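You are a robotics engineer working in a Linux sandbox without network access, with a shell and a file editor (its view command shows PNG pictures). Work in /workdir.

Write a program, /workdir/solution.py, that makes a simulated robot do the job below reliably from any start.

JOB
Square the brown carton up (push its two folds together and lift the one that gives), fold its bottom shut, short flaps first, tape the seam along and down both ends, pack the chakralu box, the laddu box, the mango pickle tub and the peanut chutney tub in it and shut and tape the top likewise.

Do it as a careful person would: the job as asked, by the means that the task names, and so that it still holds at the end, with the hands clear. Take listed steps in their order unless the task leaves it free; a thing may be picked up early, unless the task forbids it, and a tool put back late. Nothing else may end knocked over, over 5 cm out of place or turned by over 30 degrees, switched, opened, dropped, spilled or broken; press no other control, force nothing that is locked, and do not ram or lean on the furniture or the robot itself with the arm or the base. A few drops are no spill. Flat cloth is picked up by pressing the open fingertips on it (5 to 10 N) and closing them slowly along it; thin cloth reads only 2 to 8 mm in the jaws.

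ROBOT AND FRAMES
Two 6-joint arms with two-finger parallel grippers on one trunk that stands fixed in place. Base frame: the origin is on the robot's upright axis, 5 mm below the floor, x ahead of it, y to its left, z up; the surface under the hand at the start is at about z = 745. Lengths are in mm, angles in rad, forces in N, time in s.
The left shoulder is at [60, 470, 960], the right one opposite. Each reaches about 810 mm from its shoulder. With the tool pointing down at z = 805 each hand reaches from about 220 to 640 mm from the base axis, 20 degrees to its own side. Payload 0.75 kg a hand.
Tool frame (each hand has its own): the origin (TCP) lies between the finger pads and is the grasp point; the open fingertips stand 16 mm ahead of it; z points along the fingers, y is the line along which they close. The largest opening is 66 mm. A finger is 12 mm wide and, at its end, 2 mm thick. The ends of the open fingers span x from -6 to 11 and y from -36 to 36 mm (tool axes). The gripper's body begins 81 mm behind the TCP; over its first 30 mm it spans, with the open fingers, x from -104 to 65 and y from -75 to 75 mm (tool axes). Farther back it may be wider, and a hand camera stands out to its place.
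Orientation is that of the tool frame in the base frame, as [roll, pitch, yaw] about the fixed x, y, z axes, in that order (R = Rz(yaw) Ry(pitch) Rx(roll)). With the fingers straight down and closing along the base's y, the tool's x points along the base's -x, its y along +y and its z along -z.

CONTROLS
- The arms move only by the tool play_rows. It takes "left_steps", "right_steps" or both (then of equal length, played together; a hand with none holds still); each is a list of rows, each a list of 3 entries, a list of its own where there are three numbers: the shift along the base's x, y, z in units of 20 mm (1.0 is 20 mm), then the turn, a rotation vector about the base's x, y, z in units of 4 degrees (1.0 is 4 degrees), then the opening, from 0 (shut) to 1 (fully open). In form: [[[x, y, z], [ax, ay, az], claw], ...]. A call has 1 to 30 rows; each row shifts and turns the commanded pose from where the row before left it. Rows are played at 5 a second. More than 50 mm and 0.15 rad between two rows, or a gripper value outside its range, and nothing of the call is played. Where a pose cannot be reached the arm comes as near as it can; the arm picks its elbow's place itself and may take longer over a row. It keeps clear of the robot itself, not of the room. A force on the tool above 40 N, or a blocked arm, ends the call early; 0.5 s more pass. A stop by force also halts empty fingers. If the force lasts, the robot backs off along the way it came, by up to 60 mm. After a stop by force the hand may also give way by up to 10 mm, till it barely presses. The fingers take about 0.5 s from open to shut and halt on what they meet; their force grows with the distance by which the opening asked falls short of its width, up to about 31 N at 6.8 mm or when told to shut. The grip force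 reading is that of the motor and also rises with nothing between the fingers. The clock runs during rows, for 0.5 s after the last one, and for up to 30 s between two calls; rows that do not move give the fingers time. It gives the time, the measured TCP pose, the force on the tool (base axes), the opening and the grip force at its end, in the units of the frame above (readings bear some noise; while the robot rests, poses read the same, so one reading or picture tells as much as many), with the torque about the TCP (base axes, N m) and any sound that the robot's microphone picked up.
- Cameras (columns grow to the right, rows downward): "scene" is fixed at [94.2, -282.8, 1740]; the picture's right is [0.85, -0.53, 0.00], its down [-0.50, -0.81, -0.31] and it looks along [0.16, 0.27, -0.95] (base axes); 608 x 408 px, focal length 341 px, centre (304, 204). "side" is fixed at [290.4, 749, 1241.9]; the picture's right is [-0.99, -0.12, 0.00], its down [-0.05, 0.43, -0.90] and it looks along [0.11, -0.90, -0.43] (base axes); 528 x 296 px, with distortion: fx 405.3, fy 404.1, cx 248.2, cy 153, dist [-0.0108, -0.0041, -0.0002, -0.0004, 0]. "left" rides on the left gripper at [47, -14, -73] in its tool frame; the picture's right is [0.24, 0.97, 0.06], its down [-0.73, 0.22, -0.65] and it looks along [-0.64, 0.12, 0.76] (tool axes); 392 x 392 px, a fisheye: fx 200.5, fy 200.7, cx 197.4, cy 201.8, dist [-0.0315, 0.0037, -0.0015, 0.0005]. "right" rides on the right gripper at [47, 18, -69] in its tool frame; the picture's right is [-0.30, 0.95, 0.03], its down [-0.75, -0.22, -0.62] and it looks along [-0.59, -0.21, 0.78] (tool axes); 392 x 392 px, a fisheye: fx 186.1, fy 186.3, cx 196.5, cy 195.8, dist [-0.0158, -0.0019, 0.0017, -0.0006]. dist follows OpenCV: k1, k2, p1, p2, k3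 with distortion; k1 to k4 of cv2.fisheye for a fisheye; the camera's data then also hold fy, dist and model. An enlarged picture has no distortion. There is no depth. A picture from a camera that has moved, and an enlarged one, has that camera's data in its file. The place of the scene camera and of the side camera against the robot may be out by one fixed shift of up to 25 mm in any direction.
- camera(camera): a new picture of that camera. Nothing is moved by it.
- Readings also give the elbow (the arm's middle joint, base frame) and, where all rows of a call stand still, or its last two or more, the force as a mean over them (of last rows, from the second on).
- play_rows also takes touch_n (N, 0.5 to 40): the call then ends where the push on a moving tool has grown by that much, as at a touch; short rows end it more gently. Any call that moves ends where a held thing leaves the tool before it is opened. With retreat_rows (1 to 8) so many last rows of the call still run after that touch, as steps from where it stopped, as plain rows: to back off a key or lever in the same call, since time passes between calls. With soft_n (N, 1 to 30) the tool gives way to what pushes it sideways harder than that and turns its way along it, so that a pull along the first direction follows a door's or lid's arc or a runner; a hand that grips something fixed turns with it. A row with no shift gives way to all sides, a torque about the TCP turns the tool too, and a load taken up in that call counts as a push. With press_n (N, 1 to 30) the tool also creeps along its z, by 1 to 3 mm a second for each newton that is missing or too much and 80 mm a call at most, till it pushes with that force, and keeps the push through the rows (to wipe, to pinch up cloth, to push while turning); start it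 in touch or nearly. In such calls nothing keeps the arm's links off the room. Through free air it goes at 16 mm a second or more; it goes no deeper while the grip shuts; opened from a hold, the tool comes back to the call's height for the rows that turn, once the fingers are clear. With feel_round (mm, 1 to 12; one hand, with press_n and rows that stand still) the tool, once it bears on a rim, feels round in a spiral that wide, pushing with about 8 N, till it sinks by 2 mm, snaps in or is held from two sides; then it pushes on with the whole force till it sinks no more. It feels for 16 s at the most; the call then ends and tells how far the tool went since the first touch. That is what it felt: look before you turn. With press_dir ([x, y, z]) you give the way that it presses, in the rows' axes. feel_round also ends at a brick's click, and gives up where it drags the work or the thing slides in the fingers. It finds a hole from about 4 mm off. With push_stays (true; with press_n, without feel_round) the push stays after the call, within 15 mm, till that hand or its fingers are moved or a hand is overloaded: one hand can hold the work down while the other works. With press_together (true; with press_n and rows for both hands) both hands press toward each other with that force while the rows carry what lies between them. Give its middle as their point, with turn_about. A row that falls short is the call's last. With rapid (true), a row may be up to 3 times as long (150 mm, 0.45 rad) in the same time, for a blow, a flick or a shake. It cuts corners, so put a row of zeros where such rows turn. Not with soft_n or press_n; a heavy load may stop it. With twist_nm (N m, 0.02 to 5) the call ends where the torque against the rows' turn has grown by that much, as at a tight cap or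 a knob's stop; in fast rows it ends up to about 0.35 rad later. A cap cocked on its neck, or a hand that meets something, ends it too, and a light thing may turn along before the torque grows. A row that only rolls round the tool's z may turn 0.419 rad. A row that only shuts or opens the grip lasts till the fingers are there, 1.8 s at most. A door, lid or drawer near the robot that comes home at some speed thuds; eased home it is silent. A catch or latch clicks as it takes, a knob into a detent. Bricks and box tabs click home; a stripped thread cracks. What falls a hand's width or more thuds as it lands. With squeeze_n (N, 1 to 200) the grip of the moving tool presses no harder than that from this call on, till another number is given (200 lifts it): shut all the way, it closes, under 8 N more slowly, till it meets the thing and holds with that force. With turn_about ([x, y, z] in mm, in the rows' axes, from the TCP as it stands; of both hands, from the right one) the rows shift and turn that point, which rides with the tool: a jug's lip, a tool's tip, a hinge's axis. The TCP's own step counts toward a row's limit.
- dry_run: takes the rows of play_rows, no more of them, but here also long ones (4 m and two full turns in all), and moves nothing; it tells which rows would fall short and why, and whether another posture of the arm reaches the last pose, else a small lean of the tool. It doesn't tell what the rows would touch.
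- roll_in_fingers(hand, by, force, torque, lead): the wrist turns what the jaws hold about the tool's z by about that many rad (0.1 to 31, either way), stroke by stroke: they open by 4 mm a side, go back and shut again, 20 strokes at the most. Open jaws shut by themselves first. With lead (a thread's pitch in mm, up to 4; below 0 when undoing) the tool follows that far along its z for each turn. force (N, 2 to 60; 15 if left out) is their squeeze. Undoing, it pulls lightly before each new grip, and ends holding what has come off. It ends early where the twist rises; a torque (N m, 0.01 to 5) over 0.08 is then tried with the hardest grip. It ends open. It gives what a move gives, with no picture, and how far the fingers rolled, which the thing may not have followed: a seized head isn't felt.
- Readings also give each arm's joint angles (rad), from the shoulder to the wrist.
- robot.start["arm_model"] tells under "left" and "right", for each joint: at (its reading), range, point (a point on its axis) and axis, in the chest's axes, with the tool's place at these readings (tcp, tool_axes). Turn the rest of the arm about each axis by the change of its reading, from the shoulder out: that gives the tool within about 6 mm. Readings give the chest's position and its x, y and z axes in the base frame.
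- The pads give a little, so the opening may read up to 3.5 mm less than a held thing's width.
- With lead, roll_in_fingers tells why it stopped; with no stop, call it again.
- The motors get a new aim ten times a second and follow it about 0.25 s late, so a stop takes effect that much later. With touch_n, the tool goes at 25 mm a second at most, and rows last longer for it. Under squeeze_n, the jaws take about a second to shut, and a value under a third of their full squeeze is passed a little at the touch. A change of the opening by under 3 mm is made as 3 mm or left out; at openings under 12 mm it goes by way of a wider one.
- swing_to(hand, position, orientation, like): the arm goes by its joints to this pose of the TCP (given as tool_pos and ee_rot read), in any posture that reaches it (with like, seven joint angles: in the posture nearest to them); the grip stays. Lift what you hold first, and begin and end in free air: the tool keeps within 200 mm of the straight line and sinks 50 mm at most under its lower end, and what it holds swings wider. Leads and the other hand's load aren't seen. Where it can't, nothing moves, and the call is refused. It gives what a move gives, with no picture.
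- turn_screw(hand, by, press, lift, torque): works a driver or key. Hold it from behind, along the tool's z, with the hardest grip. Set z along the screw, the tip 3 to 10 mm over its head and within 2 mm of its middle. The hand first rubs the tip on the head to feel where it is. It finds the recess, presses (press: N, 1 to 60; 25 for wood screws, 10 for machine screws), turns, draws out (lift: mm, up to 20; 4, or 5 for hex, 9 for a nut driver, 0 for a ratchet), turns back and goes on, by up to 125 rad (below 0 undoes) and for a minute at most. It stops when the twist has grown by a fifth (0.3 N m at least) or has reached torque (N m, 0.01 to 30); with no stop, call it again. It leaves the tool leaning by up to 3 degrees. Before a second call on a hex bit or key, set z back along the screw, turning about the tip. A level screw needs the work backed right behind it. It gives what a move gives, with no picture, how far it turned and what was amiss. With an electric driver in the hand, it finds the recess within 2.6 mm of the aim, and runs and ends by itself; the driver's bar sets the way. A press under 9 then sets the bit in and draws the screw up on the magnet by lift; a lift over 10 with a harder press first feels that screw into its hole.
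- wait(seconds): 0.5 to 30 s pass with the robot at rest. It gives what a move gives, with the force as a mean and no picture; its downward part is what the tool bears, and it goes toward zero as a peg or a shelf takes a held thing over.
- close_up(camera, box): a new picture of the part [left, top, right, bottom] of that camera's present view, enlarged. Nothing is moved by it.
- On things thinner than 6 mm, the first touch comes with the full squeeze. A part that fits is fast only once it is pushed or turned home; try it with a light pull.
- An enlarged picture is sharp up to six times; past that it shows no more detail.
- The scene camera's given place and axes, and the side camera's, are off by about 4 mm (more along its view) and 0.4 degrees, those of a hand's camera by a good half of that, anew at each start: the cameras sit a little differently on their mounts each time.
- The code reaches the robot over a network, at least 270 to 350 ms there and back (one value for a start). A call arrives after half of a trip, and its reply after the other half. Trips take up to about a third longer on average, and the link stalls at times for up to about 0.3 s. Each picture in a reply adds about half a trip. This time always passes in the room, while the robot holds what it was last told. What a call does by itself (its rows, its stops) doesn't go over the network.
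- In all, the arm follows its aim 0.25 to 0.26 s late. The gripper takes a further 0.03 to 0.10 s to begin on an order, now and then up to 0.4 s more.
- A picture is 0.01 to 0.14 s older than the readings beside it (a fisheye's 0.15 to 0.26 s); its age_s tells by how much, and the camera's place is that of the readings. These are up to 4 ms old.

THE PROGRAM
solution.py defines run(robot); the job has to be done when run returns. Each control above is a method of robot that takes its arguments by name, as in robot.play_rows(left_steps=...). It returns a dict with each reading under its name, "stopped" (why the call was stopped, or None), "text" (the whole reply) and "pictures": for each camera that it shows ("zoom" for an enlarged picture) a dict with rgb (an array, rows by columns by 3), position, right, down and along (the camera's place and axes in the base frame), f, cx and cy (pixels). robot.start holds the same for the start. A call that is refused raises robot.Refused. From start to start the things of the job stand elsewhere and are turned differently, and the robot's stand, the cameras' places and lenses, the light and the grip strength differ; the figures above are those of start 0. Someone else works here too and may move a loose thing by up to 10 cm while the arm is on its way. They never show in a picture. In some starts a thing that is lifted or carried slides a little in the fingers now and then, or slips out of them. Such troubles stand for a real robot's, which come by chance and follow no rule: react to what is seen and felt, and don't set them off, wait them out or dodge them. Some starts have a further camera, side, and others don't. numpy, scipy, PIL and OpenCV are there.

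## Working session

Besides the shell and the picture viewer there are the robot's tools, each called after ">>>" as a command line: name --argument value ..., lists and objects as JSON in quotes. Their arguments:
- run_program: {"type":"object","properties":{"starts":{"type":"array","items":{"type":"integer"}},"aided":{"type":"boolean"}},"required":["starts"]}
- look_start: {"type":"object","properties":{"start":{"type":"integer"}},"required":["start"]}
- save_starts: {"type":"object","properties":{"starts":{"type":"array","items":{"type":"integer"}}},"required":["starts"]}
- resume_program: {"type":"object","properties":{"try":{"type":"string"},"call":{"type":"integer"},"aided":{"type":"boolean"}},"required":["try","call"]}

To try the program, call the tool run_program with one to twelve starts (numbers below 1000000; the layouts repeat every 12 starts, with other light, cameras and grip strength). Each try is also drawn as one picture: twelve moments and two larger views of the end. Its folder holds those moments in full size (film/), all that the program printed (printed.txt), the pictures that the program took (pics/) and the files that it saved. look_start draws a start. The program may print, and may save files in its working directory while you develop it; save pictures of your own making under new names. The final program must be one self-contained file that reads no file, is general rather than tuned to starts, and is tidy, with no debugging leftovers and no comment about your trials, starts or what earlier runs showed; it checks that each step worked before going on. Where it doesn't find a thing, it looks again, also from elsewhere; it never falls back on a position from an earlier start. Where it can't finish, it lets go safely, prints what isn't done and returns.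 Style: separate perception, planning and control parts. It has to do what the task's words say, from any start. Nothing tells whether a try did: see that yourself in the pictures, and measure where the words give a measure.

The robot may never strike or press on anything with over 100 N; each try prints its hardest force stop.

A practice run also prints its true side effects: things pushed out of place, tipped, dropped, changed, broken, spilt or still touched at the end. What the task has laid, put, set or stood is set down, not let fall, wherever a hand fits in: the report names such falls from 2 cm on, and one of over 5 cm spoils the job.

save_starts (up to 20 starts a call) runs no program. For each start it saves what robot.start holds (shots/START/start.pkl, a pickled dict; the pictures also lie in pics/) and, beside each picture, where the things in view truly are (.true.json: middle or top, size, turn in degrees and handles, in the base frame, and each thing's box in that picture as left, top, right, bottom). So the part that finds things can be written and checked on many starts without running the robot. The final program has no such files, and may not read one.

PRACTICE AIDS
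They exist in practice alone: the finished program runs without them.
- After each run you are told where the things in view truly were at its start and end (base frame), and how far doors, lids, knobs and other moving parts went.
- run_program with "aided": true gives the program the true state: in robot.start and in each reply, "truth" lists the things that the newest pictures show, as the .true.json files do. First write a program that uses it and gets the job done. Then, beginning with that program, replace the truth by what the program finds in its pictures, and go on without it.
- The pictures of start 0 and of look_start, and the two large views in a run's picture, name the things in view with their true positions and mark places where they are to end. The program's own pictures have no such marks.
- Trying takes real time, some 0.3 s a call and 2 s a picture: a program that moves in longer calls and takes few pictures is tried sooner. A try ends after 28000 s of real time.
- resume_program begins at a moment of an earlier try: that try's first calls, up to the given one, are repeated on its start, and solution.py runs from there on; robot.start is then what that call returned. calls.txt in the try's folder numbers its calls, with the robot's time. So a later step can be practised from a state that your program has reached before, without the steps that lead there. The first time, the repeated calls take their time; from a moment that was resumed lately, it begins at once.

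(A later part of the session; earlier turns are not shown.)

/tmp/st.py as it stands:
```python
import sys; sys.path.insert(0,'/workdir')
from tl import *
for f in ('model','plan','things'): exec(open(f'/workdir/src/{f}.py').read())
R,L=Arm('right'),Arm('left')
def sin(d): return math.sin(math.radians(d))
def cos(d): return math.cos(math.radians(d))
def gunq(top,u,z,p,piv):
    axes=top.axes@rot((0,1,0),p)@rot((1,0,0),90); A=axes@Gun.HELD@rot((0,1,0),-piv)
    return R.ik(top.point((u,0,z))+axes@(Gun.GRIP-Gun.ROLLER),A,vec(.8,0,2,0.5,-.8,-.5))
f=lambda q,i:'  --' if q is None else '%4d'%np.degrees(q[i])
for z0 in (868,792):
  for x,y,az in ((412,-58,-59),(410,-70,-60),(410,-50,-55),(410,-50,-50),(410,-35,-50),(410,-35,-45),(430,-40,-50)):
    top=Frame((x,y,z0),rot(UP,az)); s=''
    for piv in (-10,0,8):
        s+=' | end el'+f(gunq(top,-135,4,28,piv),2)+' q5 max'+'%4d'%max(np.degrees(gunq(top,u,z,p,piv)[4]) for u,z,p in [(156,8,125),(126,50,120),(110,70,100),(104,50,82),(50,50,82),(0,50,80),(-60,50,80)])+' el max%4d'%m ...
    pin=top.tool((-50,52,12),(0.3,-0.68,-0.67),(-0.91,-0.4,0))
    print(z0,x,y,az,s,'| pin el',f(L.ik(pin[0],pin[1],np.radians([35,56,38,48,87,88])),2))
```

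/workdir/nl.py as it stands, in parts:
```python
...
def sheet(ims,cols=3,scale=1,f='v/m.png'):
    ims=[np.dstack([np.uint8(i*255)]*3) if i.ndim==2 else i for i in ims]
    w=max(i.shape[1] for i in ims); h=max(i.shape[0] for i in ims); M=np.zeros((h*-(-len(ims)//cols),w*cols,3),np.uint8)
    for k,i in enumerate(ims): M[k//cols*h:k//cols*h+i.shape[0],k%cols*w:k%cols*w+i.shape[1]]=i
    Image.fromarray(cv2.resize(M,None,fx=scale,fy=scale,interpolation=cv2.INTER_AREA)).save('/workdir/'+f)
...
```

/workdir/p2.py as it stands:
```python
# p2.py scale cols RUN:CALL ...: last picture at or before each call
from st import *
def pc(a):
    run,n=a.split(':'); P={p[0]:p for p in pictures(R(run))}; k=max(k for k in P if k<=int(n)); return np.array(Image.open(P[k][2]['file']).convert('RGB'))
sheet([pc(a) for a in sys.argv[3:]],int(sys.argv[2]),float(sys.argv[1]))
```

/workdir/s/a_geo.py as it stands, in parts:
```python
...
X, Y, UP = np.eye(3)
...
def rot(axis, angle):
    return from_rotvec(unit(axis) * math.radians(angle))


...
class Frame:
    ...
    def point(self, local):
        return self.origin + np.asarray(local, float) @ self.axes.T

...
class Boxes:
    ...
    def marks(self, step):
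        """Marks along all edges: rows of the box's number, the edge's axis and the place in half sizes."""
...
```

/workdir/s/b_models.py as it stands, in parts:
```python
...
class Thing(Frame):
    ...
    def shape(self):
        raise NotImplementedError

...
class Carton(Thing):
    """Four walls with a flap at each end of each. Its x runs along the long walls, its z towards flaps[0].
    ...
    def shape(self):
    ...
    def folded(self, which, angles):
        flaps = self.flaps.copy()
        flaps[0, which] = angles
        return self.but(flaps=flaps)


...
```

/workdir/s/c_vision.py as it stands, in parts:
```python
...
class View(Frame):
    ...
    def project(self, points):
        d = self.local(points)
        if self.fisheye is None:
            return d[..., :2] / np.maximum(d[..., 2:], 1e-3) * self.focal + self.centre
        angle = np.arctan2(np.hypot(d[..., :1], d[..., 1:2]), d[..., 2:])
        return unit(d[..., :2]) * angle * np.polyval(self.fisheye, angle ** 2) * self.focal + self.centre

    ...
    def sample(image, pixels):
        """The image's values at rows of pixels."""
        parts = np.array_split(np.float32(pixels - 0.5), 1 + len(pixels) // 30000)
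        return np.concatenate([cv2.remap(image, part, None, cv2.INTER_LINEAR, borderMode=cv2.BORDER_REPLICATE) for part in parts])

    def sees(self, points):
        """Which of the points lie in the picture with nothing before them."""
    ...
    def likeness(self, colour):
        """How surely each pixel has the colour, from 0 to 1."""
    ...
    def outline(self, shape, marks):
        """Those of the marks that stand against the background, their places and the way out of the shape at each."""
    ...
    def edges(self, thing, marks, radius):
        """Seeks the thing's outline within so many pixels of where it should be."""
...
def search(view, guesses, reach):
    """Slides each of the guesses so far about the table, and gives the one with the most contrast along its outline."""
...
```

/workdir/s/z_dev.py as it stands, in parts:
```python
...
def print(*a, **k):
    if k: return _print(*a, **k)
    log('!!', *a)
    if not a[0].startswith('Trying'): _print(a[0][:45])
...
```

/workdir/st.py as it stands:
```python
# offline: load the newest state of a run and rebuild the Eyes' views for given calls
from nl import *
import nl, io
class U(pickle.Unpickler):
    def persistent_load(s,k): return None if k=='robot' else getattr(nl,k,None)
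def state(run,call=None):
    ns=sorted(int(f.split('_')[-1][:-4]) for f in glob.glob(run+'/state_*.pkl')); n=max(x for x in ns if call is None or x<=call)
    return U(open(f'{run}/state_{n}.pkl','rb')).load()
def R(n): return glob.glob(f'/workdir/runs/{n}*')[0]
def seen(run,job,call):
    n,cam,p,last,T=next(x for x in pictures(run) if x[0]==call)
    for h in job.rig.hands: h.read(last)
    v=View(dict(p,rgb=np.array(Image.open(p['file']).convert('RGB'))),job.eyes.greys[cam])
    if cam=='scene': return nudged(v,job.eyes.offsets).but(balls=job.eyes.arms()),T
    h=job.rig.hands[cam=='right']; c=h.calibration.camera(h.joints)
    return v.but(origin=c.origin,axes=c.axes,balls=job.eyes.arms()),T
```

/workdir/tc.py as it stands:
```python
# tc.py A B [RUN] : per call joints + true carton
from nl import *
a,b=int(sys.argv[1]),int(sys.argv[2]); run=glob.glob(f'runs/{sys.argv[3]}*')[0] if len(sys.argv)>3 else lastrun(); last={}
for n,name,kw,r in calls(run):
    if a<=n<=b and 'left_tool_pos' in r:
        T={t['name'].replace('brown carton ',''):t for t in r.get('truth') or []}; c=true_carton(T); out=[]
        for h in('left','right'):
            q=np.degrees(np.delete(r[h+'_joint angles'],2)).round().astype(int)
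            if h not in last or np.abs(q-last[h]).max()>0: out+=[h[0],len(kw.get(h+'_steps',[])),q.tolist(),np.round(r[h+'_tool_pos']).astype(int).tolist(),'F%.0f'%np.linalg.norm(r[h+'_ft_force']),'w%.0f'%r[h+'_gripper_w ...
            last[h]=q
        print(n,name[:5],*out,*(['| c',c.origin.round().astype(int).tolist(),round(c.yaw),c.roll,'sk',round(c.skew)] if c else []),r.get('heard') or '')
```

```bash
cd /workdir && python3 tc.py 186 199 097_start71 | cut -c1-220; echo; python3 tc.py 174 184 097_start62 | cut -c1-220; python3 p2.py 0.8 2 097_start71:198 097_start71:199 2>&1 | tail -3
```

```text
186 play_ l 1 [32, 35, 107, 54, 28, -2] [418, 161, 759] F21 w0 r 0 [19, 43, 89, 39, 51, -109] [483, -220, 761] F14 w0 | c [463, -26, 748] -80 90 sk 2 
187 play_ l 14 [32, 35, 107, 55, 28, -2] [420, 158, 763] F28 w0 r 14 [18, 42, 89, 40, 53, -109] [483, -222, 772] F23 w0 | c [465, -28, 755] -80 90 sk 7 
188 play_ l 12 [32, 35, 107, 56, 28, -3] [418, 151, 762] F15 w0 r 12 [21, 33, 87, 36, 59, -99] [479, -198, 852] F9 w0 | c [463, -20, 794] -79 90 sk 40 
189 play_ l 15 [35, 41, 101, 68, 28, -10] [426, 103, 756] F12 w0 r 15 [28, 31, 80, 31, 65, -87] [468, -151, 908] F15 w0 | c [462, -21, 820] -79 90 sk 84 
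190 play_ r 2 [28, 31, 80, 33, 64, -88] [470, -146, 908] F21 w0 | c [461, -18, 821] -78 90 sk 86 
191 play_ l 6 [31, 23, 109, 53, 36, 4] [417, 151, 856] F11 w0 r 0 [28, 31, 80, 34, 64, -89] [470, -144, 908] F18 w0 | c [461, -17, 820] -78 90 sk 87 
192 play_ l 23 [-29, -50, 140, 0, 80, 0] [186, 541, 1001] F8 w0 | c [462, -17, 820] -78 90 sk 87 
193 play_ r 26 [44, 49, 54, 16, 69, -62] [447, -27, 857] F20 w0 | c [439, 146, 801] -86 90 sk 48 
194 wait | c [439, 146, 801] -86 90 sk 48 
195 play_ r 19 [35, 36, 71, 27, 65, -77] [457, -89, 902] F18 w0 | c [439, 144, 799] -86 90 sk 46 
196 play_ r 18 [28, 29, 75, 30, 71, -83] [468, -146, 946] F6 w0 | c [439, 144, 799] -86 90 sk 46 
197 play_ r 25 [-30, -50, 140, 0, 80, 0] [183, -542, 1001] F8 w0 

174 play_ l 14 [31, 34, 111, 58, 28, -12] [408, 168, 759] F25 w0 r 14 [21, 39, 96, 44, 46, -113] [466, -208, 772] F23 w0 | c [450, -16, 754] -82 90 sk 6 
175 play_ l 12 [32, 34, 110, 58, 28, -12] [408, 163, 760] F17 w0 r 12 [24, 30, 94, 39, 53, -102] [461, -184, 852] F10 w0 | c [450, -7, 795] -81 90 sk 41 
176 play_ l 15 [35, 39, 104, 70, 28, -19] [412, 114, 753] F13 w0 r 15 [30, 28, 85, 33, 59, -88] [452, -135, 908] F14 w0 | c [448, -8, 819] -81 90 sk 84 
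177 play_ r 2 [30, 28, 86, 34, 58, -89] [453, -130, 908] F18 w0 | c [447, -5, 819] -81 90 sk 86 
178 play_ l 6 [30, 21, 112, 54, 36, -5] [407, 161, 853] F13 w0 r 0 [30, 28, 86, 35, 57, -89] [453, -129, 908] F16 w0 | c [448, -5, 819] -81 90 sk 86 
179 play_ l 23 [-30, -49, 140, 0, 80, 0] [185, 542, 1002] F8 w0 | c [448, -4, 819] -81 90 sk 86 
180 play_ r 26 [46, 47, 56, 16, 65, -62] [435, -6, 868] F21 w0 | c [440, 61, 797] -81 90 sk 135 
181 wait r 0 [46, 47, 56, 16, 65, -61] [435, -6, 868] F20 w0 | c [440, 61, 797] -81 90 sk 135 
182 play_ r 19 [38, 33, 75, 28, 60, -77] [443, -73, 907] F17 w0 | c [445, 30, 818] -82 90 sk 103 
183 play_ r 18 [31, 25, 81, 31, 64, -84] [450, -130, 948] F7 w0 | c [447, 11, 820] -82 90 sk 88 
184 play_ r 24 [-30, -50, 140, 0, 80, 0] [184, -542, 1002] F8 w0 
```

View /workdir/runs/097_start71/film/10_401s.png

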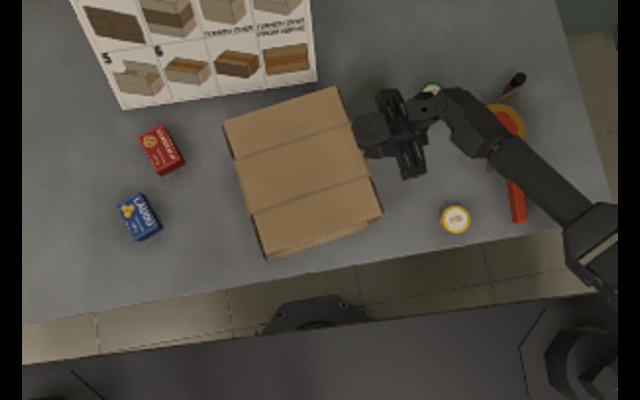

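```bash
cd /workdir && cat runs/09[1-7]_start*/log.txt | grep ' see ' | grep -v NOT | python3 -c "
import sys,re,collections
H=collections.defaultdict(list)
for l in sys.stdin:
    m=re.search(r'\[(\d+), (\d+)\] r(\d+)\s*$',l)
    if not m: continue
    f,s,r=map(int,m.groups()); name=l.split()[2]
    H[name,r].append((round(f/(s+10),2),l.strip()[:170]))
import numpy as np
for k,v in sorted(H.items()):
    a=np.array([x[0] for x in v]); print(k,len(a),np.percentile(a,[0,2,10,50]).round(2))
for k in [('carton',40),('carton',150),('carton',260)]:
    for x in sorted(H[k])[:12]: print(x)
"; cat s/b_models.py | sed -n 1,175p
```

```text
('carton', 25) 88 [0.56 0.57 0.61 0.74]
('carton', 40) 770 [0.56 0.64 0.7  0.82]
('carton', 150) 30 [0.55 0.56 0.6  0.95]
('carton', 260) 3 [0.65 0.65 0.65 0.65]
('chakralu', 20) 98 [0.85 0.88 0.88 0.9 ]
('chakralu', 40) 83 [0.74 0.79 0.83 0.89]
('chakralu', 150) 5 [0.76 0.76 0.78 0.9 ]
('chakralu', 260) 37 [0.9 0.9 0.9 0.9]
('laddu', 20) 76 [0.55 0.67 0.76 0.84]
('laddu', 40) 72 [0.56 0.59 0.63 0.76]
('laddu', 150) 4 [0.58 0.59 0.61 0.7 ]
('laddu', 260) 37 [0.57 0.59 0.63 0.73]
('leaflet', 40) 35 [0.56 0.59 0.64 0.76]
('leaflet', 150) 1 [0.8 0.8 0.8 0.8]
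('leaflet', 280) 35 [0.59 0.62 0.68 0.78]
('mango', 20) 70 [0.69 0.7  0.76 0.86]
('mango', 40) 105 [0.68 0.72 0.75 0.87]
('mango', 150) 2 [0.87 0.87 0.87 0.88]
('mango', 260) 39 [0.56 0.73 0.81 0.86]
('peanut', 20) 89 [0.71 0.75 0.78 0.86]
('peanut', 40) 131 [0.57 0.66 0.77 0.85]
('peanut', 150) 1 [0.86 0.86 0.86 0.86]
('peanut', 260) 86 [0.82 0.85 0.86 0.87]
('tape', 20) 307 [0.41 0.45 0.51 0.76]
('tape', 40) 183 [0.7  0.73 0.77 0.81]
('tape', 150) 8 [0.56 0.57 0.59 0.7 ]
('tape', 260) 39 [0.75 0.76 0.78 0.87]
(0.56, '#388   see carton [ 409.  -178.8  869.1] -51.6 roll 0 skew 89 | err [ 4.7 -1.7  0.9] -0.3 roll 0 tip 0 skew 89 [[52, 88, 52, 88], [-1, -1, 0, 0]] [99, 166] r40')
(0.59, '#214   see carton [ 422.4 -113.6  866.8] -57.3 roll 0 skew 89 | err [ 1.1 -2.1  1.8] -0.3 roll 0 tip -0 skew 89 [[0, 0, 0, 0], [-1, 0, 0, 0]] [187, 305] r40')
(0.59, '#253   see carton [ 423.  -114.7  866.4] -57.0 roll 0 skew 89 [156, 256] r40')
(0.61, '#246   see carton [ 420.3 -112.   863.9] -56.2 roll 0 skew 88 | err [0.3 2.7 1.1] 0.1 roll 0 tip 0 skew 88 [[0, 0, 0, 0], [-1, 0, 0, 0]] [192, 306] r40')
(0.61, '#257   see carton [ 423.7 -114.   873.2] -57.7 roll 0 skew 89 [162, 254] r40')
(0.62, '#239   see carton [ 423.8 -115.9  866.8] -57.7 roll 0 skew 88 [197, 306] r40')
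(0.62, '#280   see carton [ 419.3 -120.2  866.4] -56.1 roll 0 skew 90 [150, 230] r40')
(0.62, '#293   see carton [ 420.2 -120.8  865.5] -55.8 roll 0 skew 90 [148, 227] r40')
(0.62, '#339   see carton [ 422.  -112.3  866.8] -56.7 roll 0 skew 89 [152, 236] r40')
(0.62, '#422   see carton [ 415.6 -184.2  873.2] -53.9 roll 0 skew 90 | err [2.7 0.3 1.5] -0.9 roll 0 tip 0 skew 90 [[90, 90, -1, -1], [1, 0, -1, -1]] [119, 183] r40')
(0.62, '#459   see carton [ 408.6 -179.6  873.2] -52.1 roll 0 skew 90 | err [2.8 0.4 1.5] -1.0 roll 0 tip 0 skew 90 [[90, 90, 90, 90], [-1, 0, 0, 0]] [120, 182] r40')
(0.63, '#281   see carton [ 415.8 -120.2  865.4] -56.5 roll 0 skew 90 [150, 229] r40')
(0.55, '#296   see carton [ 417.3 -120.5  866.8] -54.9 roll 0 skew 89 [159, 278] r150')
(0.57, '#308   see carton [ 422.1 -111.7  866.8] -56.9 roll 0 skew 89 | err [-1.  -2.7  1.8] 0.5 roll 0 tip -0 skew 90 [[53, 87, 52, 87], [1, 0, -1, 0]] [169, 284] r150')
(0.59, '#216   see carton [440.3 107.6 821.7] 4.0 roll 90 skew 85 [147, 238] r150')
(0.6, '#199   see carton [440.3 107.8 821.7] 4.0 roll 90 skew 85 [150, 238] r150')
(0.6, '#205   see carton [440.3 107.7 821.7] 3.9 roll 90 skew 85 [148, 238] r150')
(0.6, '#223   see carton [440.3 107.7 821.7] 4.0 roll 90 skew 85 [148, 238] r150')
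(0.6, '#230   see carton [440.3 107.7 821.7] 3.9 roll 90 skew 85 [147, 237] r150')
(0.6, '#237   see carton [440.3 107.7 821.7] 4.0 roll 90 skew 85 [147, 237] r150')
(0.6, '#244   see carton [440.3 107.6 821.7] 4.0 roll 90 skew 85 [147, 237] r150')
(0.6, '#251   see carton [440.3 107.6 821.7] 3.9 roll 90 skew 85 [147, 237] r150')
(0.65, '#214   see carton [ 420.5 -115.1  867.7] -58.0 roll 0 skew 89 | err [-2.5 -2.7  0.6] -0.4 roll 0 tip -0 skew 90 [[0, 0, 0, 0], [-1, 0, -1, 0]] [258, 387] r150')
(0.78, '#380   see carton [ 371.5 -125.   864.5] -49.2 roll 0 skew 89 | err [-7.9 -2.5  0.8] 0.1 roll 0 tip 0 skew 89 [[53, 88, -1, -1], [-1, -1, -1, -1]] [186, 229] r150')
(0.65, '#352   see carton [ 408.6 -178.2  869.1] -51.2 roll 0 skew 89 | err [ 4.3 -1.3  1. ] 0.1 roll 0 tip -0 skew 89 [[52, 88, 52, 88], [1, 0, 0, -1]] [125, 181] r260')
(0.65, '#367   see carton [ 408.5 -178.3  869.1] -51.3 roll 0 skew 89 | err [ 4.2 -1.3  1. ] 0.0 roll 0 tip -0 skew 89 [[52, 88, 52, 88], [1, 0, 0, -1]] [124, 181] r260')
(0.67, '#382   see carton [ 408.5 -178.3  869.1] -51.3 roll 0 skew 89 | err [ 4.2 -1.4  1. ] 0.0 roll 0 tip -0 skew 89 [[52, 88, 52, 88], [1, 0, 0, -1]] [128, 181] r260')
# ======================================================================== models

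LENGTH, WIDTH, CARD, FLAP, SLOT = 220.0, 150.0, 3.6, 76.0, 3.0
LONG_HINGE, SHORT_HINGE = 50.5, 46.5
END, SIDE = LENGTH / 2 + CARD, WIDTH / 2 + CARD
NEAR, RIGHT, FAR, LEFT = range(4)
OPENING, TABLE = 66.0, 745.0


class Pose(Frame):
    """A place of a tool with the opening of its jaws, from 0 to 1. Its push is a point of the tool and a force that acts there."""
    TIP = vec(2.5, 0, 16)

    def __init__(self, origin, axes, grip):
        super().__init__(origin, axes)
        self.grip, self.push = grip, None


class Thing(Frame):
    """Something on the table. Its shape is the part that has its colour; its grain is the size of that part's details.
    A search has to try turns of it in steps, over its period."""
    colour, shades, grain, step, period, spread = None, (), 5.0, 5, 360, (6, 6, 4)
    RESTS = [np.eye(3)]

    def shape(self):
        raise NotImplementedError

    def solid(self):
        return self.shape()

    def is_told_by(self, marks):
        """Whether these marks of its outline are enough to tell how it lies."""
        return True

    def rested(self, table):
        return self.moved(UP * (table - self.solid().lowest()))

    def restings(self, table):
        """The ways in which it may come to rest where it is, the likeliest first."""
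        rests = sorted(self.RESTS, key=lambda rest: -rest[2] @ self.axes[2])
        return [self.but(axes=rot(UP, self.yaw) @ rest).rested(table) for rest in rests]

    @property
    def lies_flat(self):
        return self.axes[2, 2] > 0.9

    def rim(self):
        """Points along its edges."""
        solid = self.solid()
        return solid.at(solid.marks(20))

    def turnings(self, span):
        count = round(min(span, self.period / 2) / self.step)
        return [self.moved(0, k * self.step) for k in range(-count, count + 1)]

    def varied(self, values):
        """The thing as a fit may change it, by as many values as its spread has."""
        return self.moved((*values[:2], 0), values[2])


class Carton(Thing):
    """Four walls with a flap at each end of each. Its x runs along the long walls, its z towards flaps[0].
    The skew is the angle between the walls; a flap's angle is 0 in line with its wall and 90 when shut."""
    colour, grain, step, period, spread = 'brown', 6.0, 4, 180, (8, 8, 3, 1.5)
    FLAT = 2.0

    def __init__(self, origin, axes, skew):
        super().__init__(origin, axes)
        self.skew, self.flaps = skew, np.zeros((2, 4))

    def shape(self):
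        a, b = LENGTH * X, WIDTH * vec(cos(self.skew), sin(self.skew), 0)
        walls, flaps = [], ([], [])
        for k, (middle, edge) in enumerate(((-b, a), (a, b), (b, -a), (-a, -b))):
            size, hinge = (WIDTH, SHORT_HINGE) if k % 2 else (LENGTH, LONG_HINGE)
            along = edge / size
            out = vec(along[1], -along[0], 0)
            middle = (middle + out * CARD) / 2
            walls.append((middle, np.array([along, UP, out]).T, (size / 2, hinge, CARD / 2)))
            for end, up in enumerate((UP, -UP)):
                s, c = sin(self.flaps[end, k]), cos(self.flaps[end, k])
                axes = np.array([along, up * c - out * s, up * s + out * c]).T
                flaps[end].append((middle + hinge * up + axes[:, 1] * FLAP / 2, axes, (size / 2 - SLOT, FLAP / 2, CARD / 2)))
        return Boxes(flaps[0] + walls + flaps[1]).placed(self)

    @property
    def roll(self):
        """The turn about its length: 0 with flaps[0] on top, 90 with them towards the robot."""
        return round(math.degrees(math.atan2(self.axes[2, 1], self.axes[2, 2])))

    def varied(self, values):
        return super().varied(values).but(skew=self.skew + values[3] * (self.skew > self.FLAT)).rested(self.solid().lowest())

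    def encloses(self, thing):
        return isinstance(thing, Good) and not self.roll and (np.abs(self.local(thing.origin)[:2]) < (END, SIDE)).all()

    def flipped(self):
        """The same carton, told from its other end."""
        return self.but(axes=self.axes @ rot(X, 180), skew=180 - self.skew, flaps=self.flaps[::-1][:, [FAR, RIGHT, NEAR, LEFT]])

    def folded(self, which, angles):
        flaps = self.flaps.copy()
        flaps[0, which] = angles
        return self.but(flaps=flaps)


class Good(Thing):
    """A box, whose x runs along its length, or a tub, which is known by its coloured lid."""
    MASS, WEIGHT, SQUEEZE = vec(0, 0, 0), 1.2, 10
    step, spread = 9, (5, 5, 5, 0.02)

    def __init__(self, colour, size):
        super().__init__(np.zeros(3), np.eye(3))
        self.colour, self.size, self.is_tub = colour, vec(*size), size[0] == size[1]
        self.grain, self.period = (3.0, 0) if self.is_tub else (4.0, 180)

    def fills(self, opening):
        """Whether shut jaws that read this opening hold it."""
        return -10 < opening - self.size[1] < 7

    def shape(self):
        if self.is_tub:
            return Boxes(cylinder(UP * (self.size[2] / 2 - 5), self.size[0] / 2, 5)).placed(self)
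        return self.solid()

    def solid(self):
        half = self.size / 2
        return Boxes(cylinder(np.zeros(3), half[0], half[2], 4) if self.is_tub else block(np.zeros(3), half)).placed(self)

    def balls(self):
        return np.array([(*self.point(X * end * (self.size[0] - self.size[1]) / 2), 34) for end in (-1, 1)])

    def varied(self, values):
        x, y, turn, growth = values
        return self.moved((x, y, growth * self.size[2] / 2), 0 if self.is_tub else turn).but(size=self.size * (1 + growth))


GOODS = {'chakralu box': Good('red', (86, 55.5, 38.5)), 'laddu box': Good('blue', (81, 53, 36.5)),
         'mango pickle tub': Good('green', (54.5, 54.5, 39)), 'peanut chutney tub': Good('yellow', (54.5, 54.5, 39))}


class Gun(Thing):
    """The tape gun. Its x points to its nose, its z up as it lies. After a slip it may rest on its back, its roller or its face."""
    colour, shades = 'warm', ('warm', 'pale warm')  # a sheen can make its roll look pale
    RESTS = [np.eye(3), rot(Y, -21.5) @ rot(X, -90), rot(Y, -7) @ rot(X, 90), rot(X, 180)]
    ROLLER, ROLL, MASS = vec(141.5, -50.5, 2), vec(36, 10, 1), vec(20, 0, -3)
    ROLLER_RADIUS, WEIGHT, SQUEEZE = 12.0, 2.5, 200
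    HANDLE, TAPE = block((-88, -17, 0), (64, 9.8, 14)), block((109, -14, 1), (55, 0.5, 24), -62.4)

    @staticmethod
    def fills(opening):
        return opening > 11

    def shape(self):
        tape = self.TAPE if abs(self.axes[2, 2]) < 0.5 else []  # seen edge-on while the gun lies
        return Boxes(self.HANDLE + tape + cylinder(self.ROLL, 53.6, 25, 12)).placed(self)

    def solid(self):
        return Boxes(self.HANDLE + cylinder(self.ROLL, 54, 29, 4) + block((118, -36, 0), (42, 18, 29), -32)).placed(self)

    def is_told_by(self, marks):
        """Its round roll alone does not tell which way it points."""
        return (marks[:, 0] == 0).sum() >= 14

    def balls(self):
        handle = [(x, -17, 0, 19) for x in (-140, -115, -90, -65, -40)]
        roll = [(*(self.ROLL + rot(UP, a) @ X * 28), 33) for a in range(0, 360, 60)]
        nose = [(x, y, z, r) for x, y, r in ((141.5, -50.5, 13), (122, -38, 16), (100, -26, 20)) for z in (-16, 0, 16)]
        balls = np.array(handle + roll + nose)
        return np.column_stack([self.point(balls[:, :3]), balls[:, 3]])

    def rested(self, table):
        rims = (self.ROLLER, self.ROLLER_RADIUS, 29), (self.ROLL, 54, 26), ((-143, -17, 0), 10, 14)
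        feet = [(x + r * cos(a), y + r * sin(a), side * z) for (x, y, _), r, z in rims for a in range(0, 360, 20) for side in (-1, 1)]
        return self.moved(UP * (table - self.point(feet)[:, 2].min()))
```

```bash
cd /workdir && grep -l '\[99, 166\] r40' runs/09*/log.txt; grep -l '\[187, 305\] r40' runs/09*/log.txt;  grep -l '\[159, 278\] r150' runs/09*/log.txt; grep -l '\[125, 181\] r260' runs/09*/log.txt; grep -l '\[119, 183\] r40' runs/09*/log.txt; for s in runs/097_start*; do echo $s $(grep -c 'carton NOT' $s/log.txt) $(grep -c 'NOT F' $s/log.txt) $(grep -c moved_things $s/log.txt); done; cat st.py; sed -n 80,156p s/z_dev.py
```

```text
runs/093_start59/log.txt
runs/093_start55/log.txt
runs/093_start55/log.txt
runs/093_start59/log.txt
runs/091_start36/log.txt
runs/097_start60 1 4 0
runs/097_start61 0 0 0
runs/097_start62 1 1 19
runs/097_start63 1 7 0
runs/097_start64 0 0 0
runs/097_start65 1 2 0
runs/097_start66 0 96 48
runs/097_start67 1 1 0
runs/097_start68 0 0 0
runs/097_start69 1 1 0
runs/097_start70 1 1 0
runs/097_start71 8 10 1
# offline: load the newest state of a run and rebuild the Eyes' views for given calls
from nl import *
import nl, io
class U(pickle.Unpickler):
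    def persistent_load(s,k): return None if k=='robot' else getattr(nl,k,None)
def state(run,call=None):
    ns=sorted(int(f.split('_')[-1][:-4]) for f in glob.glob(run+'/state_*.pkl')); n=max(x for x in ns if call is None or x<=call)
    return U(open(f'{run}/state_{n}.pkl','rb')).load()
def R(n): return glob.glob(f'/workdir/runs/{n}*')[0]
def seen(run,job,call):
    n,cam,p,last,T=next(x for x in pictures(run) if x[0]==call)
    for h in job.rig.hands: h.read(last)
    v=View(dict(p,rgb=np.array(Image.open(p['file']).convert('RGB'))),job.eyes.greys[cam])
    if cam=='scene': return nudged(v,job.eyes.offsets).but(balls=job.eyes.arms()),T
    h=job.rig.hands[cam=='right']; c=h.calibration.camera(h.joints)
    return v.but(origin=c.origin,axes=c.axes,balls=job.eyes.arms()),T
    g = hand.tool.outer(r)
    if 'red tape gun' in D['spy'].T: log('    roller err', (g.point(Gun.ROLLER) - true_gun(g.axes).point(Gun.ROLLER)) @ e.room.things['carton'].axes)
    return r
@hook(Way, 'hemmed')
def _(old, w, g):
    old(w, g); w.why = getattr(w, 'why', {}) | {k.split()[0]: round(float(x)) for k, x in g.items() if x < 8}
@hook(Worker, 'approach')
def _(old, job, plan):
    ways = old(job, plan); log(' at', list(ways[0].phases)[1:4], *['%s %s %.2f' % (w.hand.name[0], w.why or '', w.ease) for w in ways]); return ways
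@hook(Rig, 'perform')
def _(old, rig, ways, phase, *a):
    try: old(rig, ways, phase, *a)
    finally:
        out = []
        for w in ways:
            h = w.hand
            if phase not in w.phases: continue
            out += [h.name[0], (h.tool.origin - w.poses(phase)[-1].origin) @ w.frame.axes, 'F%.0f w%.0f' % (np.linalg.norm(D['spy'].last[h.name + '_ft_force']), h.width)]
            if isinstance(h.held, Gun) and 'cut' in w.phases and 'red tape gun' in D['spy'].T: out += ['roller', w.frame.local(true_gun(h.tool.outer(h.held).axes).point(Gun.ROLLER))]
        c = rig.room.things.get('carton'); t = c and true_thing('carton', c)
        if t is not None and 'reach' not in ways[0].phases: out += ['| c', t.origin.round(), '%.0f' % t.yaw, t.roll, 'tip %.0f' % math.degrees(math.asin(t.axes[2, 0])), 'sk %.0f' % t.skew, t.flaps[0].round().astype(int).tolist()]
        log('    ', phase, *out)
@hook(Job, 'tape_wall')
def _(old, job, *a):
    D['wall'] = job
    try: old(job, *a)
    finally: D['wall'] = None
@hook(Rig, 'trace')
def _(old, rig, poses, *a):
    old(rig, poses, *a); job = D.get('wall')
    if job:
        h = job.right; c = job.carton; p = poses[h][-1]; g = h.tool.outer(h.held); pitch = lambda g: math.degrees(math.atan2(-g.axes[2, 0], g.axes[:, 0] @ c.axes[:, 0]))
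        out = ['z%.0f F%.1f' % (c.local(p.point(p.push[0]))[2], np.linalg.norm(p.push[1])), 'read', c.local(g.point(Gun.ROLLER)).round(), 'p%.0f w%.1f' % (pitch(g), h.width)]
        if 'red tape gun' in D['spy'].T:
            t = true_gun(g.axes); out += ['true', c.local(t.point(Gun.ROLLER)).round(), 'p%.0f' % pitch(t)]; tc = true_thing('carton', c)
            if tc is not None: out += ['c', c.local(tc.point((0, 0, 30)))[:2].round()]
        log('      press', *out, 'rips', rig.heard.count('rip'))
@hook(Rig, 'feel')
def _(old, rig, steps):
    a = {h: h.tool.origin for h in steps}; old(rig, steps)
    log('     feel', *['%s %s F%.0f' % (h.name[0], h.tool.origin - a[h], np.linalg.norm(D['spy'].last[h.name + '_ft_force'])) for h in steps])
class _P(_pk.Pickler):
    def persistent_id(self, o):
        if isinstance(o, Spy): return 'robot'
        if isinstance(o, (type, _ty.FunctionType)) and globals().get(o.__name__) is o: return o.__name__
class _U(_pk.Unpickler):
    def persistent_load(self, k): return D['spy'] if k == 'robot' else globals()[k]
class Enough(Exception): pass
_print = print
def print(*a, **k):
    if k: return _print(*a, **k)
    log('!!', *a)
    if not a[0].startswith('Trying'): _print(a[0][:45])
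@hook(Job, 'attempt')
def _(old, job, title, *a):
    n = D['spy'].n; log('==', title, 't', D['spy'].last.get('t'), 'wall %.0f cpu %.0f' % (_time.time() - D['t0'], _time.process_time()))
    with open('state_%d.pkl' % n, 'wb') as f: _P(f).dump((job, n, D.get('conv')))
    if STOP and any(s in title for s in STOP.split('|')): raise Enough()
    ok = old(job, title, *a)
    if 'calibrate' in title and ok:
        log('  ', D['fits'][-1], D['x'][4:], 'table %.1f' % job.room.table); t = true_thing('carton', job.carton)
        if t is not None: D['conv'] = job.carton.origin - t.origin, job.carton.yaw - t.yaw; log('  conv', *D['conv'])
    return ok
@hook(Job, 'recover')
def _(old, job):
    if STOP and 'fail' in STOP: raise Enough()
    old(job)
def run(robot):
    D['spy'] = spy = Spy(robot); D['t0'] = _time.time()
    if STATE:
        job, spy.n, conv = _U(_io.BytesIO(_b64.b64decode(STATE))).load()
        if conv is not None: D['conv'] = conv
    else: job = Job(spy)
    try: job.do()
    except Enough: pass
    except Exception: log(_tb.format_exc()); raise
    log('== end t', spy.last.get('t'), 'wall %.0f' % (_time.time() - D['t0']))
```

```bash
cd /workdir && grep -h -A1 'NOT F' runs/097_start6[0-5]/log.txt runs/097_start6[7-9]/log.txt runs/097_start70/log.txt | cut -c1-200 | head -70; grep -h moved_things runs/097_start62/log.txt | head -30; cat nl.py | head -60
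```

```text
#6   see leaflet NOT FOUND [114, 204] r280
#7   see carton NOT FOUND [100, 201] r40
#8   see carton [358.8 -76.6 764.2] -93.0 roll 90 skew 2 [201, 201] r150
--
#508   see laddu box NOT FOUND [4, 76] r20
#509      ready l [ 1.4 -0.5 -1.5] F6 w66
#511   see laddu box NOT FOUND [11, 76] r40
#512   see laddu [409.  295.6 763.3] 29.4 | err [2.  1.6 1.3] 0.4 tilt 0 [63, 76] r150
--
#213   see carton NOT FOUND [235, 445] r40
#214   see carton [ 420.5 -115.1  867.7] -58.0 roll 0 skew 89 | err [-2.5 -2.7  0.6] -0.4 roll 0 tip -0 skew 90 [[0, 0, 0, 0], [-1, 0, -1, 0]] [258, 387] r150
--
#7   see carton NOT FOUND [80, 201] r40
#8   see carton [ 365.2 -150.8  751.2] -110.8 roll 90 skew 2 | err [-10.5   7.2   9.2] 0.1 roll 90 tip 0 skew 2 [[-1, -1, 0, -1], [-1, 0, -1, -1]] [198, 198] r150
--
#130   see laddu box NOT FOUND [52, 85] r260
#131   see laddu box NOT FOUND [0, 46] r40
#132   see laddu box NOT FOUND [0, 60] r150
#138   see laddu box NOT FOUND [52, 85] r260
#147   see laddu box NOT FOUND [11, 34] r260
#162   see laddu box NOT FOUND [16, 66] r260
#171   see laddu [ 302.3 -392.9  754.7] 10.4 | err [-1.5  2.1  0.2] 0.4 tilt 0 [82, 86] r260
--
#6   see carton NOT FOUND [45, 262] r40
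#7   see carton [475.1   7.2 751.2] -80.7 roll 90 skew 2 [204, 204] r150
--
#692   see chakralu box NOT FOUND [1, 33] r40
#693   see chakralu [448.8 -29.2 765.7] 9.9 | err [0.8 1.8 0.7] -0.1 tilt 0 [32, 32] r150
--
#6   see carton NOT FOUND [53, 253] r40
#7   see carton [337.5   7.1 764.2] -84.4 roll 90 skew 2 [281, 281] r150
--
#6   see carton NOT FOUND [35, 203] r40
#7   see carton [337.4  -8.3 751.2] -88.6 roll 90 skew 2 [200, 200] r150
--
#379   see carton NOT FOUND [58, 230] r40
#380   see carton [ 371.5 -125.   864.5] -49.2 roll 0 skew 89 | err [-7.9 -2.5  0.8] 0.1 roll 0 tip 0 skew 89 [[53, 88, -1, -1], [-1, -1, -1, -1]] [186, 229] r150
#131    moved_things ['mango pickle tub']
#150    moved_things ['mango pickle tub']
#191    moved_things ['mango pickle tub']
#208    moved_things ['mango pickle tub']
#224    moved_things ['mango pickle tub']
#241    moved_things ['mango pickle tub']
#264    moved_things ['mango pickle tub']
#292    moved_things ['mango pickle tub']
#304    moved_things ['mango pickle tub']
#321    moved_things ['mango pickle tub']
#394    moved_things ['mango pickle tub']
#413    moved_things ['mango pickle tub']
#432    moved_things ['mango pickle tub']
#444    moved_things ['mango pickle tub']
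#457    moved_things ['mango pickle tub']
#473    moved_things ['mango pickle tub']
#486    moved_things ['mango pickle tub']
#500    moved_things ['mango pickle tub']
#516    moved_things ['mango pickle tub']
# offline helpers on the new code base
import sys; sys.tracebacklimit=4
import sys, json, pickle, glob, os, time
for _f in sorted(glob.glob('/workdir/s/[a-h]_*.py')): exec(compile(open(_f).read(), _f, 'exec'))
from PIL import Image
np.set_printoptions(precision=1,suppress=True,linewidth=200)
def log(*a): pass
def pic(f):
    d=json.load(open(f[:-4]+'.json')); d['rgb']=np.array(Image.open(f).convert('RGB')); return d
def calls(run):
    out=[]
    with open(run+'/calls.pkl','rb') as f:
        while True:
            try: out.append(pickle.load(f))
            except EOFError: break
    return out
def truths(i):
    T={}
    for f in glob.glob(f'/workdir/shots/{i}/pics/*.true.json'):
        for t in json.load(open(f))['things']: T[t['name'].replace('brown carton ','')]=t
    for c in calls(f'/workdir/runs/073_start{i}'):
        for t in c[3].get('truth') or []: T[t['name'].replace('brown carton ','')]=t
    return T
PANELS=[f'{s} bottom flap' for s in('front','right','back','left')]+['brown carton','right wall','back wall','left wall']+[f'{s} top flap' for s in('front','right','back','left')]
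def flat_truth(T):
    c=Carton((400,0,750),rot(UP,-90)@rot(X,90),2); k=[i for i,n in enumerate(PANELS) if n in T]; b=np.array([T[PANELS[i]]['centre'] for i in k])
    x=least_squares(lambda x:(c.moved(x[:3],x[3]).shape().centres[k]-b).ravel(),np.zeros(4)).x
    return c.moved(x[:3],x[3])
def draw(view,*things,gain=90):
    im=np.clip(view.rgb*gain,0,255).astype(np.uint8).copy()
    for t in things:
        s=t.shape(); m=s.marks(t.grain/2); p=s.at(m); p=p[s.hit(view.origin,p-view.origin)>0.999]
        for u,ok in zip(view.project(p),view.sees(p)):
            if (u>=0).all() and (u<view.size).all(): im[int(u[1]),int(u[0])]=(0,255,255) if ok else (255,0,255)
    return im
def sheet(ims,cols=3,scale=1,f='v/m.png'):
    ims=[np.dstack([np.uint8(i*255)]*3) if i.ndim==2 else i for i in ims]
    w=max(i.shape[1] for i in ims); h=max(i.shape[0] for i in ims); M=np.zeros((h*-(-len(ims)//cols),w*cols,3),np.uint8)
    for k,i in enumerate(ims): M[k//cols*h:k//cols*h+i.shape[0],k%cols*w:k%cols*w+i.shape[1]]=i
    Image.fromarray(cv2.resize(M,None,fx=scale,fy=scale,interpolation=cv2.INTER_AREA)).save('/workdir/'+f)
def lastrun(k=1): return sorted(glob.glob('/workdir/runs/*'),key=os.path.getmtime)[-k]
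GRID=np.array([(x,y,740.) for x in range(320,640,15) for y in range(-500,450,15)])
def readq(r,h):
    A=Arm(1 if h=='left' else -1); q=np.delete(np.array(r[h+'_joint angles'],float),2)
    return A.posture(Frame(r[h+'_tool_pos'],Rotation.from_euler('xyz',r[h+'_ee_rot']).as_matrix()),q)
def pictures(run):
    "(call number, camera, picture, last readings, last truth) of each picture that the program took"
    fs=[f for f in sorted(glob.glob(run+'/pics/*.png'),key=lambda f:int(os.path.basename(f).split('_')[0])) if '/000_' not in f]; out=[]; C=calls(run)
    if not os.path.exists(run+'/pics/000_scene.png'): fs=fs[len(C[0][3]['pictures']):]
    for n,name,kw,r in C:
        if 'left_tool_pos' in r: last=r
        if name in('camera','close_up'):
            p=dict(next(iter(r['pictures'].values())),file=fs[len(out)]); out.append((n,kw['camera'],p,last,{t['name'].replace('brown carton ',''):t for t in r.get('truth') or []}))
    return out
_G={}
def view_of(p,cam='scene'):
    f=os.path.dirname(p['file'])+f'/000_{cam}.png'
    if not os.path.exists(f): f=f'/workdir/runs/073_start11/pics/000_{cam}.png'
    if f not in _G: _G[f]=View(pic(f)).grey(GRID)
    return View(dict(p,rgb=np.array(Image.open(p['file']).convert('RGB'))),_G[f])
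```

```bash
cd /workdir && cat > t30.py <<'E'
from st import *
ims=[]
def show(run,call,name,thing=None,sc=None):
    job,n,conv=state(R(run),sc or call+200); v,T=seen(R(run),job,call); t=thing(job) if thing else job.things[name]
    e=v.edges(t,t.shape().marks(t.grain),3); im=np.clip(v.rgb*110,0,255).astype(np.uint8).copy()
    s=t.shape(); m,p,o=v.outline(s,s.marks(t.grain)); 
    for u in v.project(p[v.sees(p)]): cv2.circle(im,tuple(u.astype(int).tolist()),1,(255,0,255),-1)
    for u in e.pixels: cv2.circle(im,tuple(u.astype(int).tolist()),1,(0,255,255),-1)
    ims.extend([im,v.likeness(t.colour)]); print(run,call,len(e.marks),e.sought,v.size)
def cart(o,yaw,fl=None):
    def f(job):
        c=Carton(o,rot(UP,yaw),89)
        return c.folded([0,1,2,3],fl) if fl else c
    return f
show('097_start62',213,'carton',cart((420.5,-115.1,867.7),-58),200)
show('093_start55',296,'carton',cart((417.3,-120.5,866.8),-54.9,[52,80,52,80]),200)
show('093_start59',388,'carton',cart((409,-178.8,869.1),-51.6,[52,80,52,80]),200)
show('097_start63',130,'laddu box',None,175)
show('097_start62',131,'mango pickle tub',None,135)
sheet(ims,4,0.6)
E
python3 t30.py
```

```text
097_start62 213 264 387 [608. 408.]
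093_start55 296 193 238 [608. 408.]
093_start59 388 102 166 [608. 408.]
097_start63 130 0 0 [608. 408.]
097_start62 131 9 67 [608. 408.]
```

View /workdir/v/m.png

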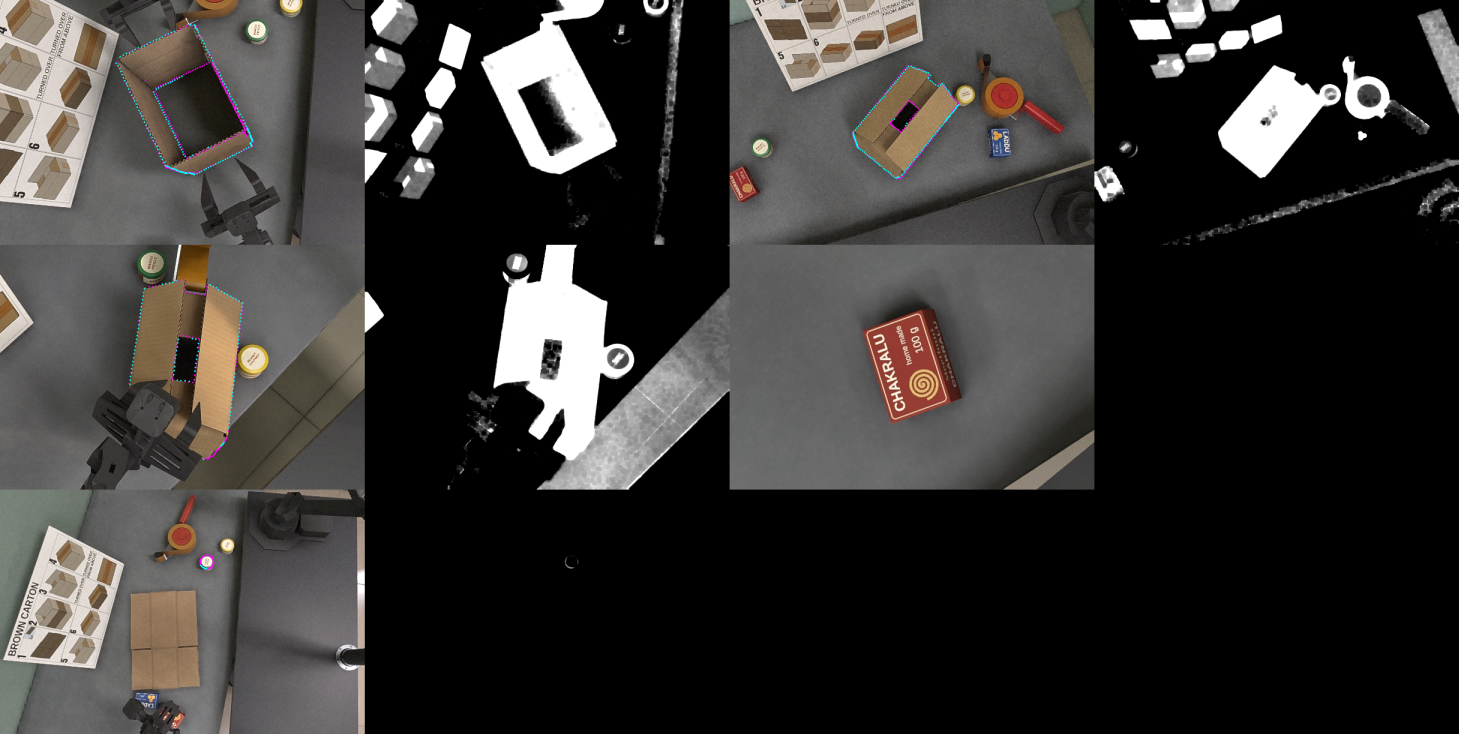

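```bash
cd /workdir && cat > t31.py <<'E'
from st import *
ims=[]
def show(run,call,name,sc,half=45):
    job,n,conv=state(R(run),sc); v,T=seen(R(run),job,call); t=job.things[name]
    e=v.edges(t,t.shape().marks(t.grain),3); im=np.clip(v.rgb*110,0,255).astype(np.uint8).copy()
    c=v.project(t.origin[None])[0].astype(int)
    if not ((c>0)&(c<v.size)).all(): return
    crop=lambda im: cv2.resize(cv2.getRectSubPix(im,(2*half,2*half),tuple(c.astype(float))),(270,270),interpolation=cv2.INTER_NEAREST)
    hsv=cv2.cvtColor(cv2.GaussianBlur(v.rgb,(0,0),0.8),cv2.COLOR_RGB2HSV)
    ims.extend([crop(im),crop(v.likeness(t.colour))]); 
    if name!='leaflet':
        ring=t.point(np.array([(0.88*t.size[0]/2*cos(a),0.88*t.size[1]/2*sin(a),t.size[2]/2) for a in range(0,360,45)])); col=np.median(v.sample(hsv,v.project(ring)[None])[0],0)*(1,100,100)
    else: col=''
    print(run,call,len(e.marks),e.sought,col)
show('097_start62',131,'mango pickle tub',135,25)
for c in range(112,130): 
    try: show('097_start62',c,'mango pickle tub',135)
    except StopIteration: pass
for c in range(133,139): show('097_start63',c,'laddu box',175)
sheet(ims,6,0.9)
E
python3 t31.py; grep -h 'see mango' runs/097_start62/log.txt | head -5 | cut -c1-150; grep -h leaflet runs/097_start*/log.txt | cut -c1-90; python3 p2.py 1 1 097_start60:6 >/dev/null; cp v/m.png v/n.png; python3 t31.py >/dev/null; sed -n 175,200p s/b_models.py
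```

```text
097_start62 131 9 67 [102.8  19.1 125.7]
097_start62 115 0 0 [53.8 54.2  0.8]
097_start62 118 56 67 [119.2  25.8 112.7]
097_start62 119 62 67 [123.4  31.  110. ]
097_start62 120 62 67 [122.9  29.4 109.7]
097_start62 121 31 37 [118.6  22.  141.3]
097_start62 125 64 67 [130.6  39.4 105.4]
097_start62 128 67 67 [136.9  46.3 108.7]
097_start62 129 57 57 [137.1  46.2 111.9]
097_start63 133 56 74 [223.4  43.3 119.4]
097_start63 134 65 79 [223.2  35.4 124.3]
097_start63 136 64 79 [223.5  30.5 125.6]
#127   see mango [ 311.9 -324.3  759.9] -57.5 | err [-1.1 -0.3 -0.1] -0.0 tilt 0 [62, 67] r260
#128   see mango [ 311.9 -323.9  759.7] -57.5 | err [-1.1  0.1 -0.3] -0.0 tilt 0 [67, 67] r40
#132   see mango [ 311.9 -323.9  759.7] -57.5 | err [-1.1  0.1 -0.3] -0.0 tilt 0 [67, 67] r40
#151   see mango [ 311.9 -323.9  759.7] -57.5 | err [-1.1  0.1 -0.3] -0.0 tilt 0 [67, 67] r40
#192   see mango [ 311.9 -323.9  759.7] -57.5 | err [-1.1  0.1 -0.3] -0.0 tilt 0 [66, 67] r40
#6   see leaflet NOT FOUND [114, 204] r280
#5   see leaflet [663.3  -3.4 745. ] -90.9 [140, 157] r280
#112   see leaflet [679.2   1.  736.6] -90.6 [131, 158] r40
#5   see leaflet [665.1 -72.3 745. ] -96.4 [162, 204] r280
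#118   see leaflet [670.5 -88.7 741.2] -97.2 [182, 204] r40
#6   see leaflet [ 616.9 -101.6  745. ] -88.3 [146, 177] r280
#122   see leaflet [ 629.9 -111.2  737.8] -88.8 [146, 177] r40
#5   see leaflet [632.7  23.3 745. ] -88.1 [109, 139] r280
#111   see leaflet [628.   26.6 738.5] -88.1 [112, 138] r40
#5   see leaflet [689.1  16.2 745. ] -79.7 [200, 214] r280
#117   see leaflet [694.7  19.2 739. ] -79.7 [186, 216] r40
#6   see leaflet [660.2  68.7 745. ] -93.9 [83, 119] r280
#115   see leaflet [650.8  59.3 746.7] -93.9 [83, 119] r40
#5   see leaflet [648.7 -51.1 745. ] -83.5 [204, 246] r280
#120   see leaflet [650.  -55.8 740.4] -84.6 [227, 246] r40
#5   see leaflet [666.3 -19.3 745. ] -80.8 [219, 246] r280
#116   see leaflet [676.9 -32.3 731. ] -80.2 [203, 246] r40
#5   see leaflet [635.    3.4 745. ] -88.5 [114, 122] r280
#114   see leaflet [647.6   3.5 736.3] -88.2 [85, 123] r40
#5   see leaflet [659.8   0.7 745. ] -91.8 [163, 180] r280
#120   see leaflet [664.3   6.2 738. ] -92.5 [147, 181] r40
#5   see leaflet [679.1 126.3 745. ] -88.3 [85, 119] r280
#129   see leaflet [689.1 137.6 743.3] -88.3 [87, 144] r40
        return self.moved(UP * (table - self.point(feet)[:, 2].min()))


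class Leaflet(Thing):
    """The leaflet that leans behind the work. Its origin is the middle of its lower edge."""
    colour, grain, step, period = 'white', 7.0, 3, 54

    def shape(self):
        axes = rot(X, 57)
        return Boxes([(axes @ vec(0, 148.5, 1), axes, (210, 148.5, 1))]).placed(self)


class Arm:
    """The kinematics of one arm, whose joints and base may stand a little off what is read."""
    UPPER, CRANK, FORE, HAND, STRENGTH = 305.9, 0.1965, 300.0, 200.0, 10.7
    LOW = vec(-3.054, -1.815, 0.035, -3.054, -1.832, -3.054)
    HIGH = vec(3.054, 1.221, 3.106, 3.054, 2.199, 3.054)

    def __init__(self, side, offsets=(0,) * 6, shift=(0, 0, 0), tilt=(0, 0)):
        self.side, self.offsets = side, np.radians(offsets)
        self.shoulder, self.base = vec(60, 470 * side, 959.8) + shift, from_rotvec(np.radians([*tilt, 0]))
        self.signs = vec(-side, 1, 1, -side, 1, -side)

    @staticmethod
    def turns(axis, angles):
        """Rotations about y (axis 1) or z (axis 2), as many as there are angles."""
```

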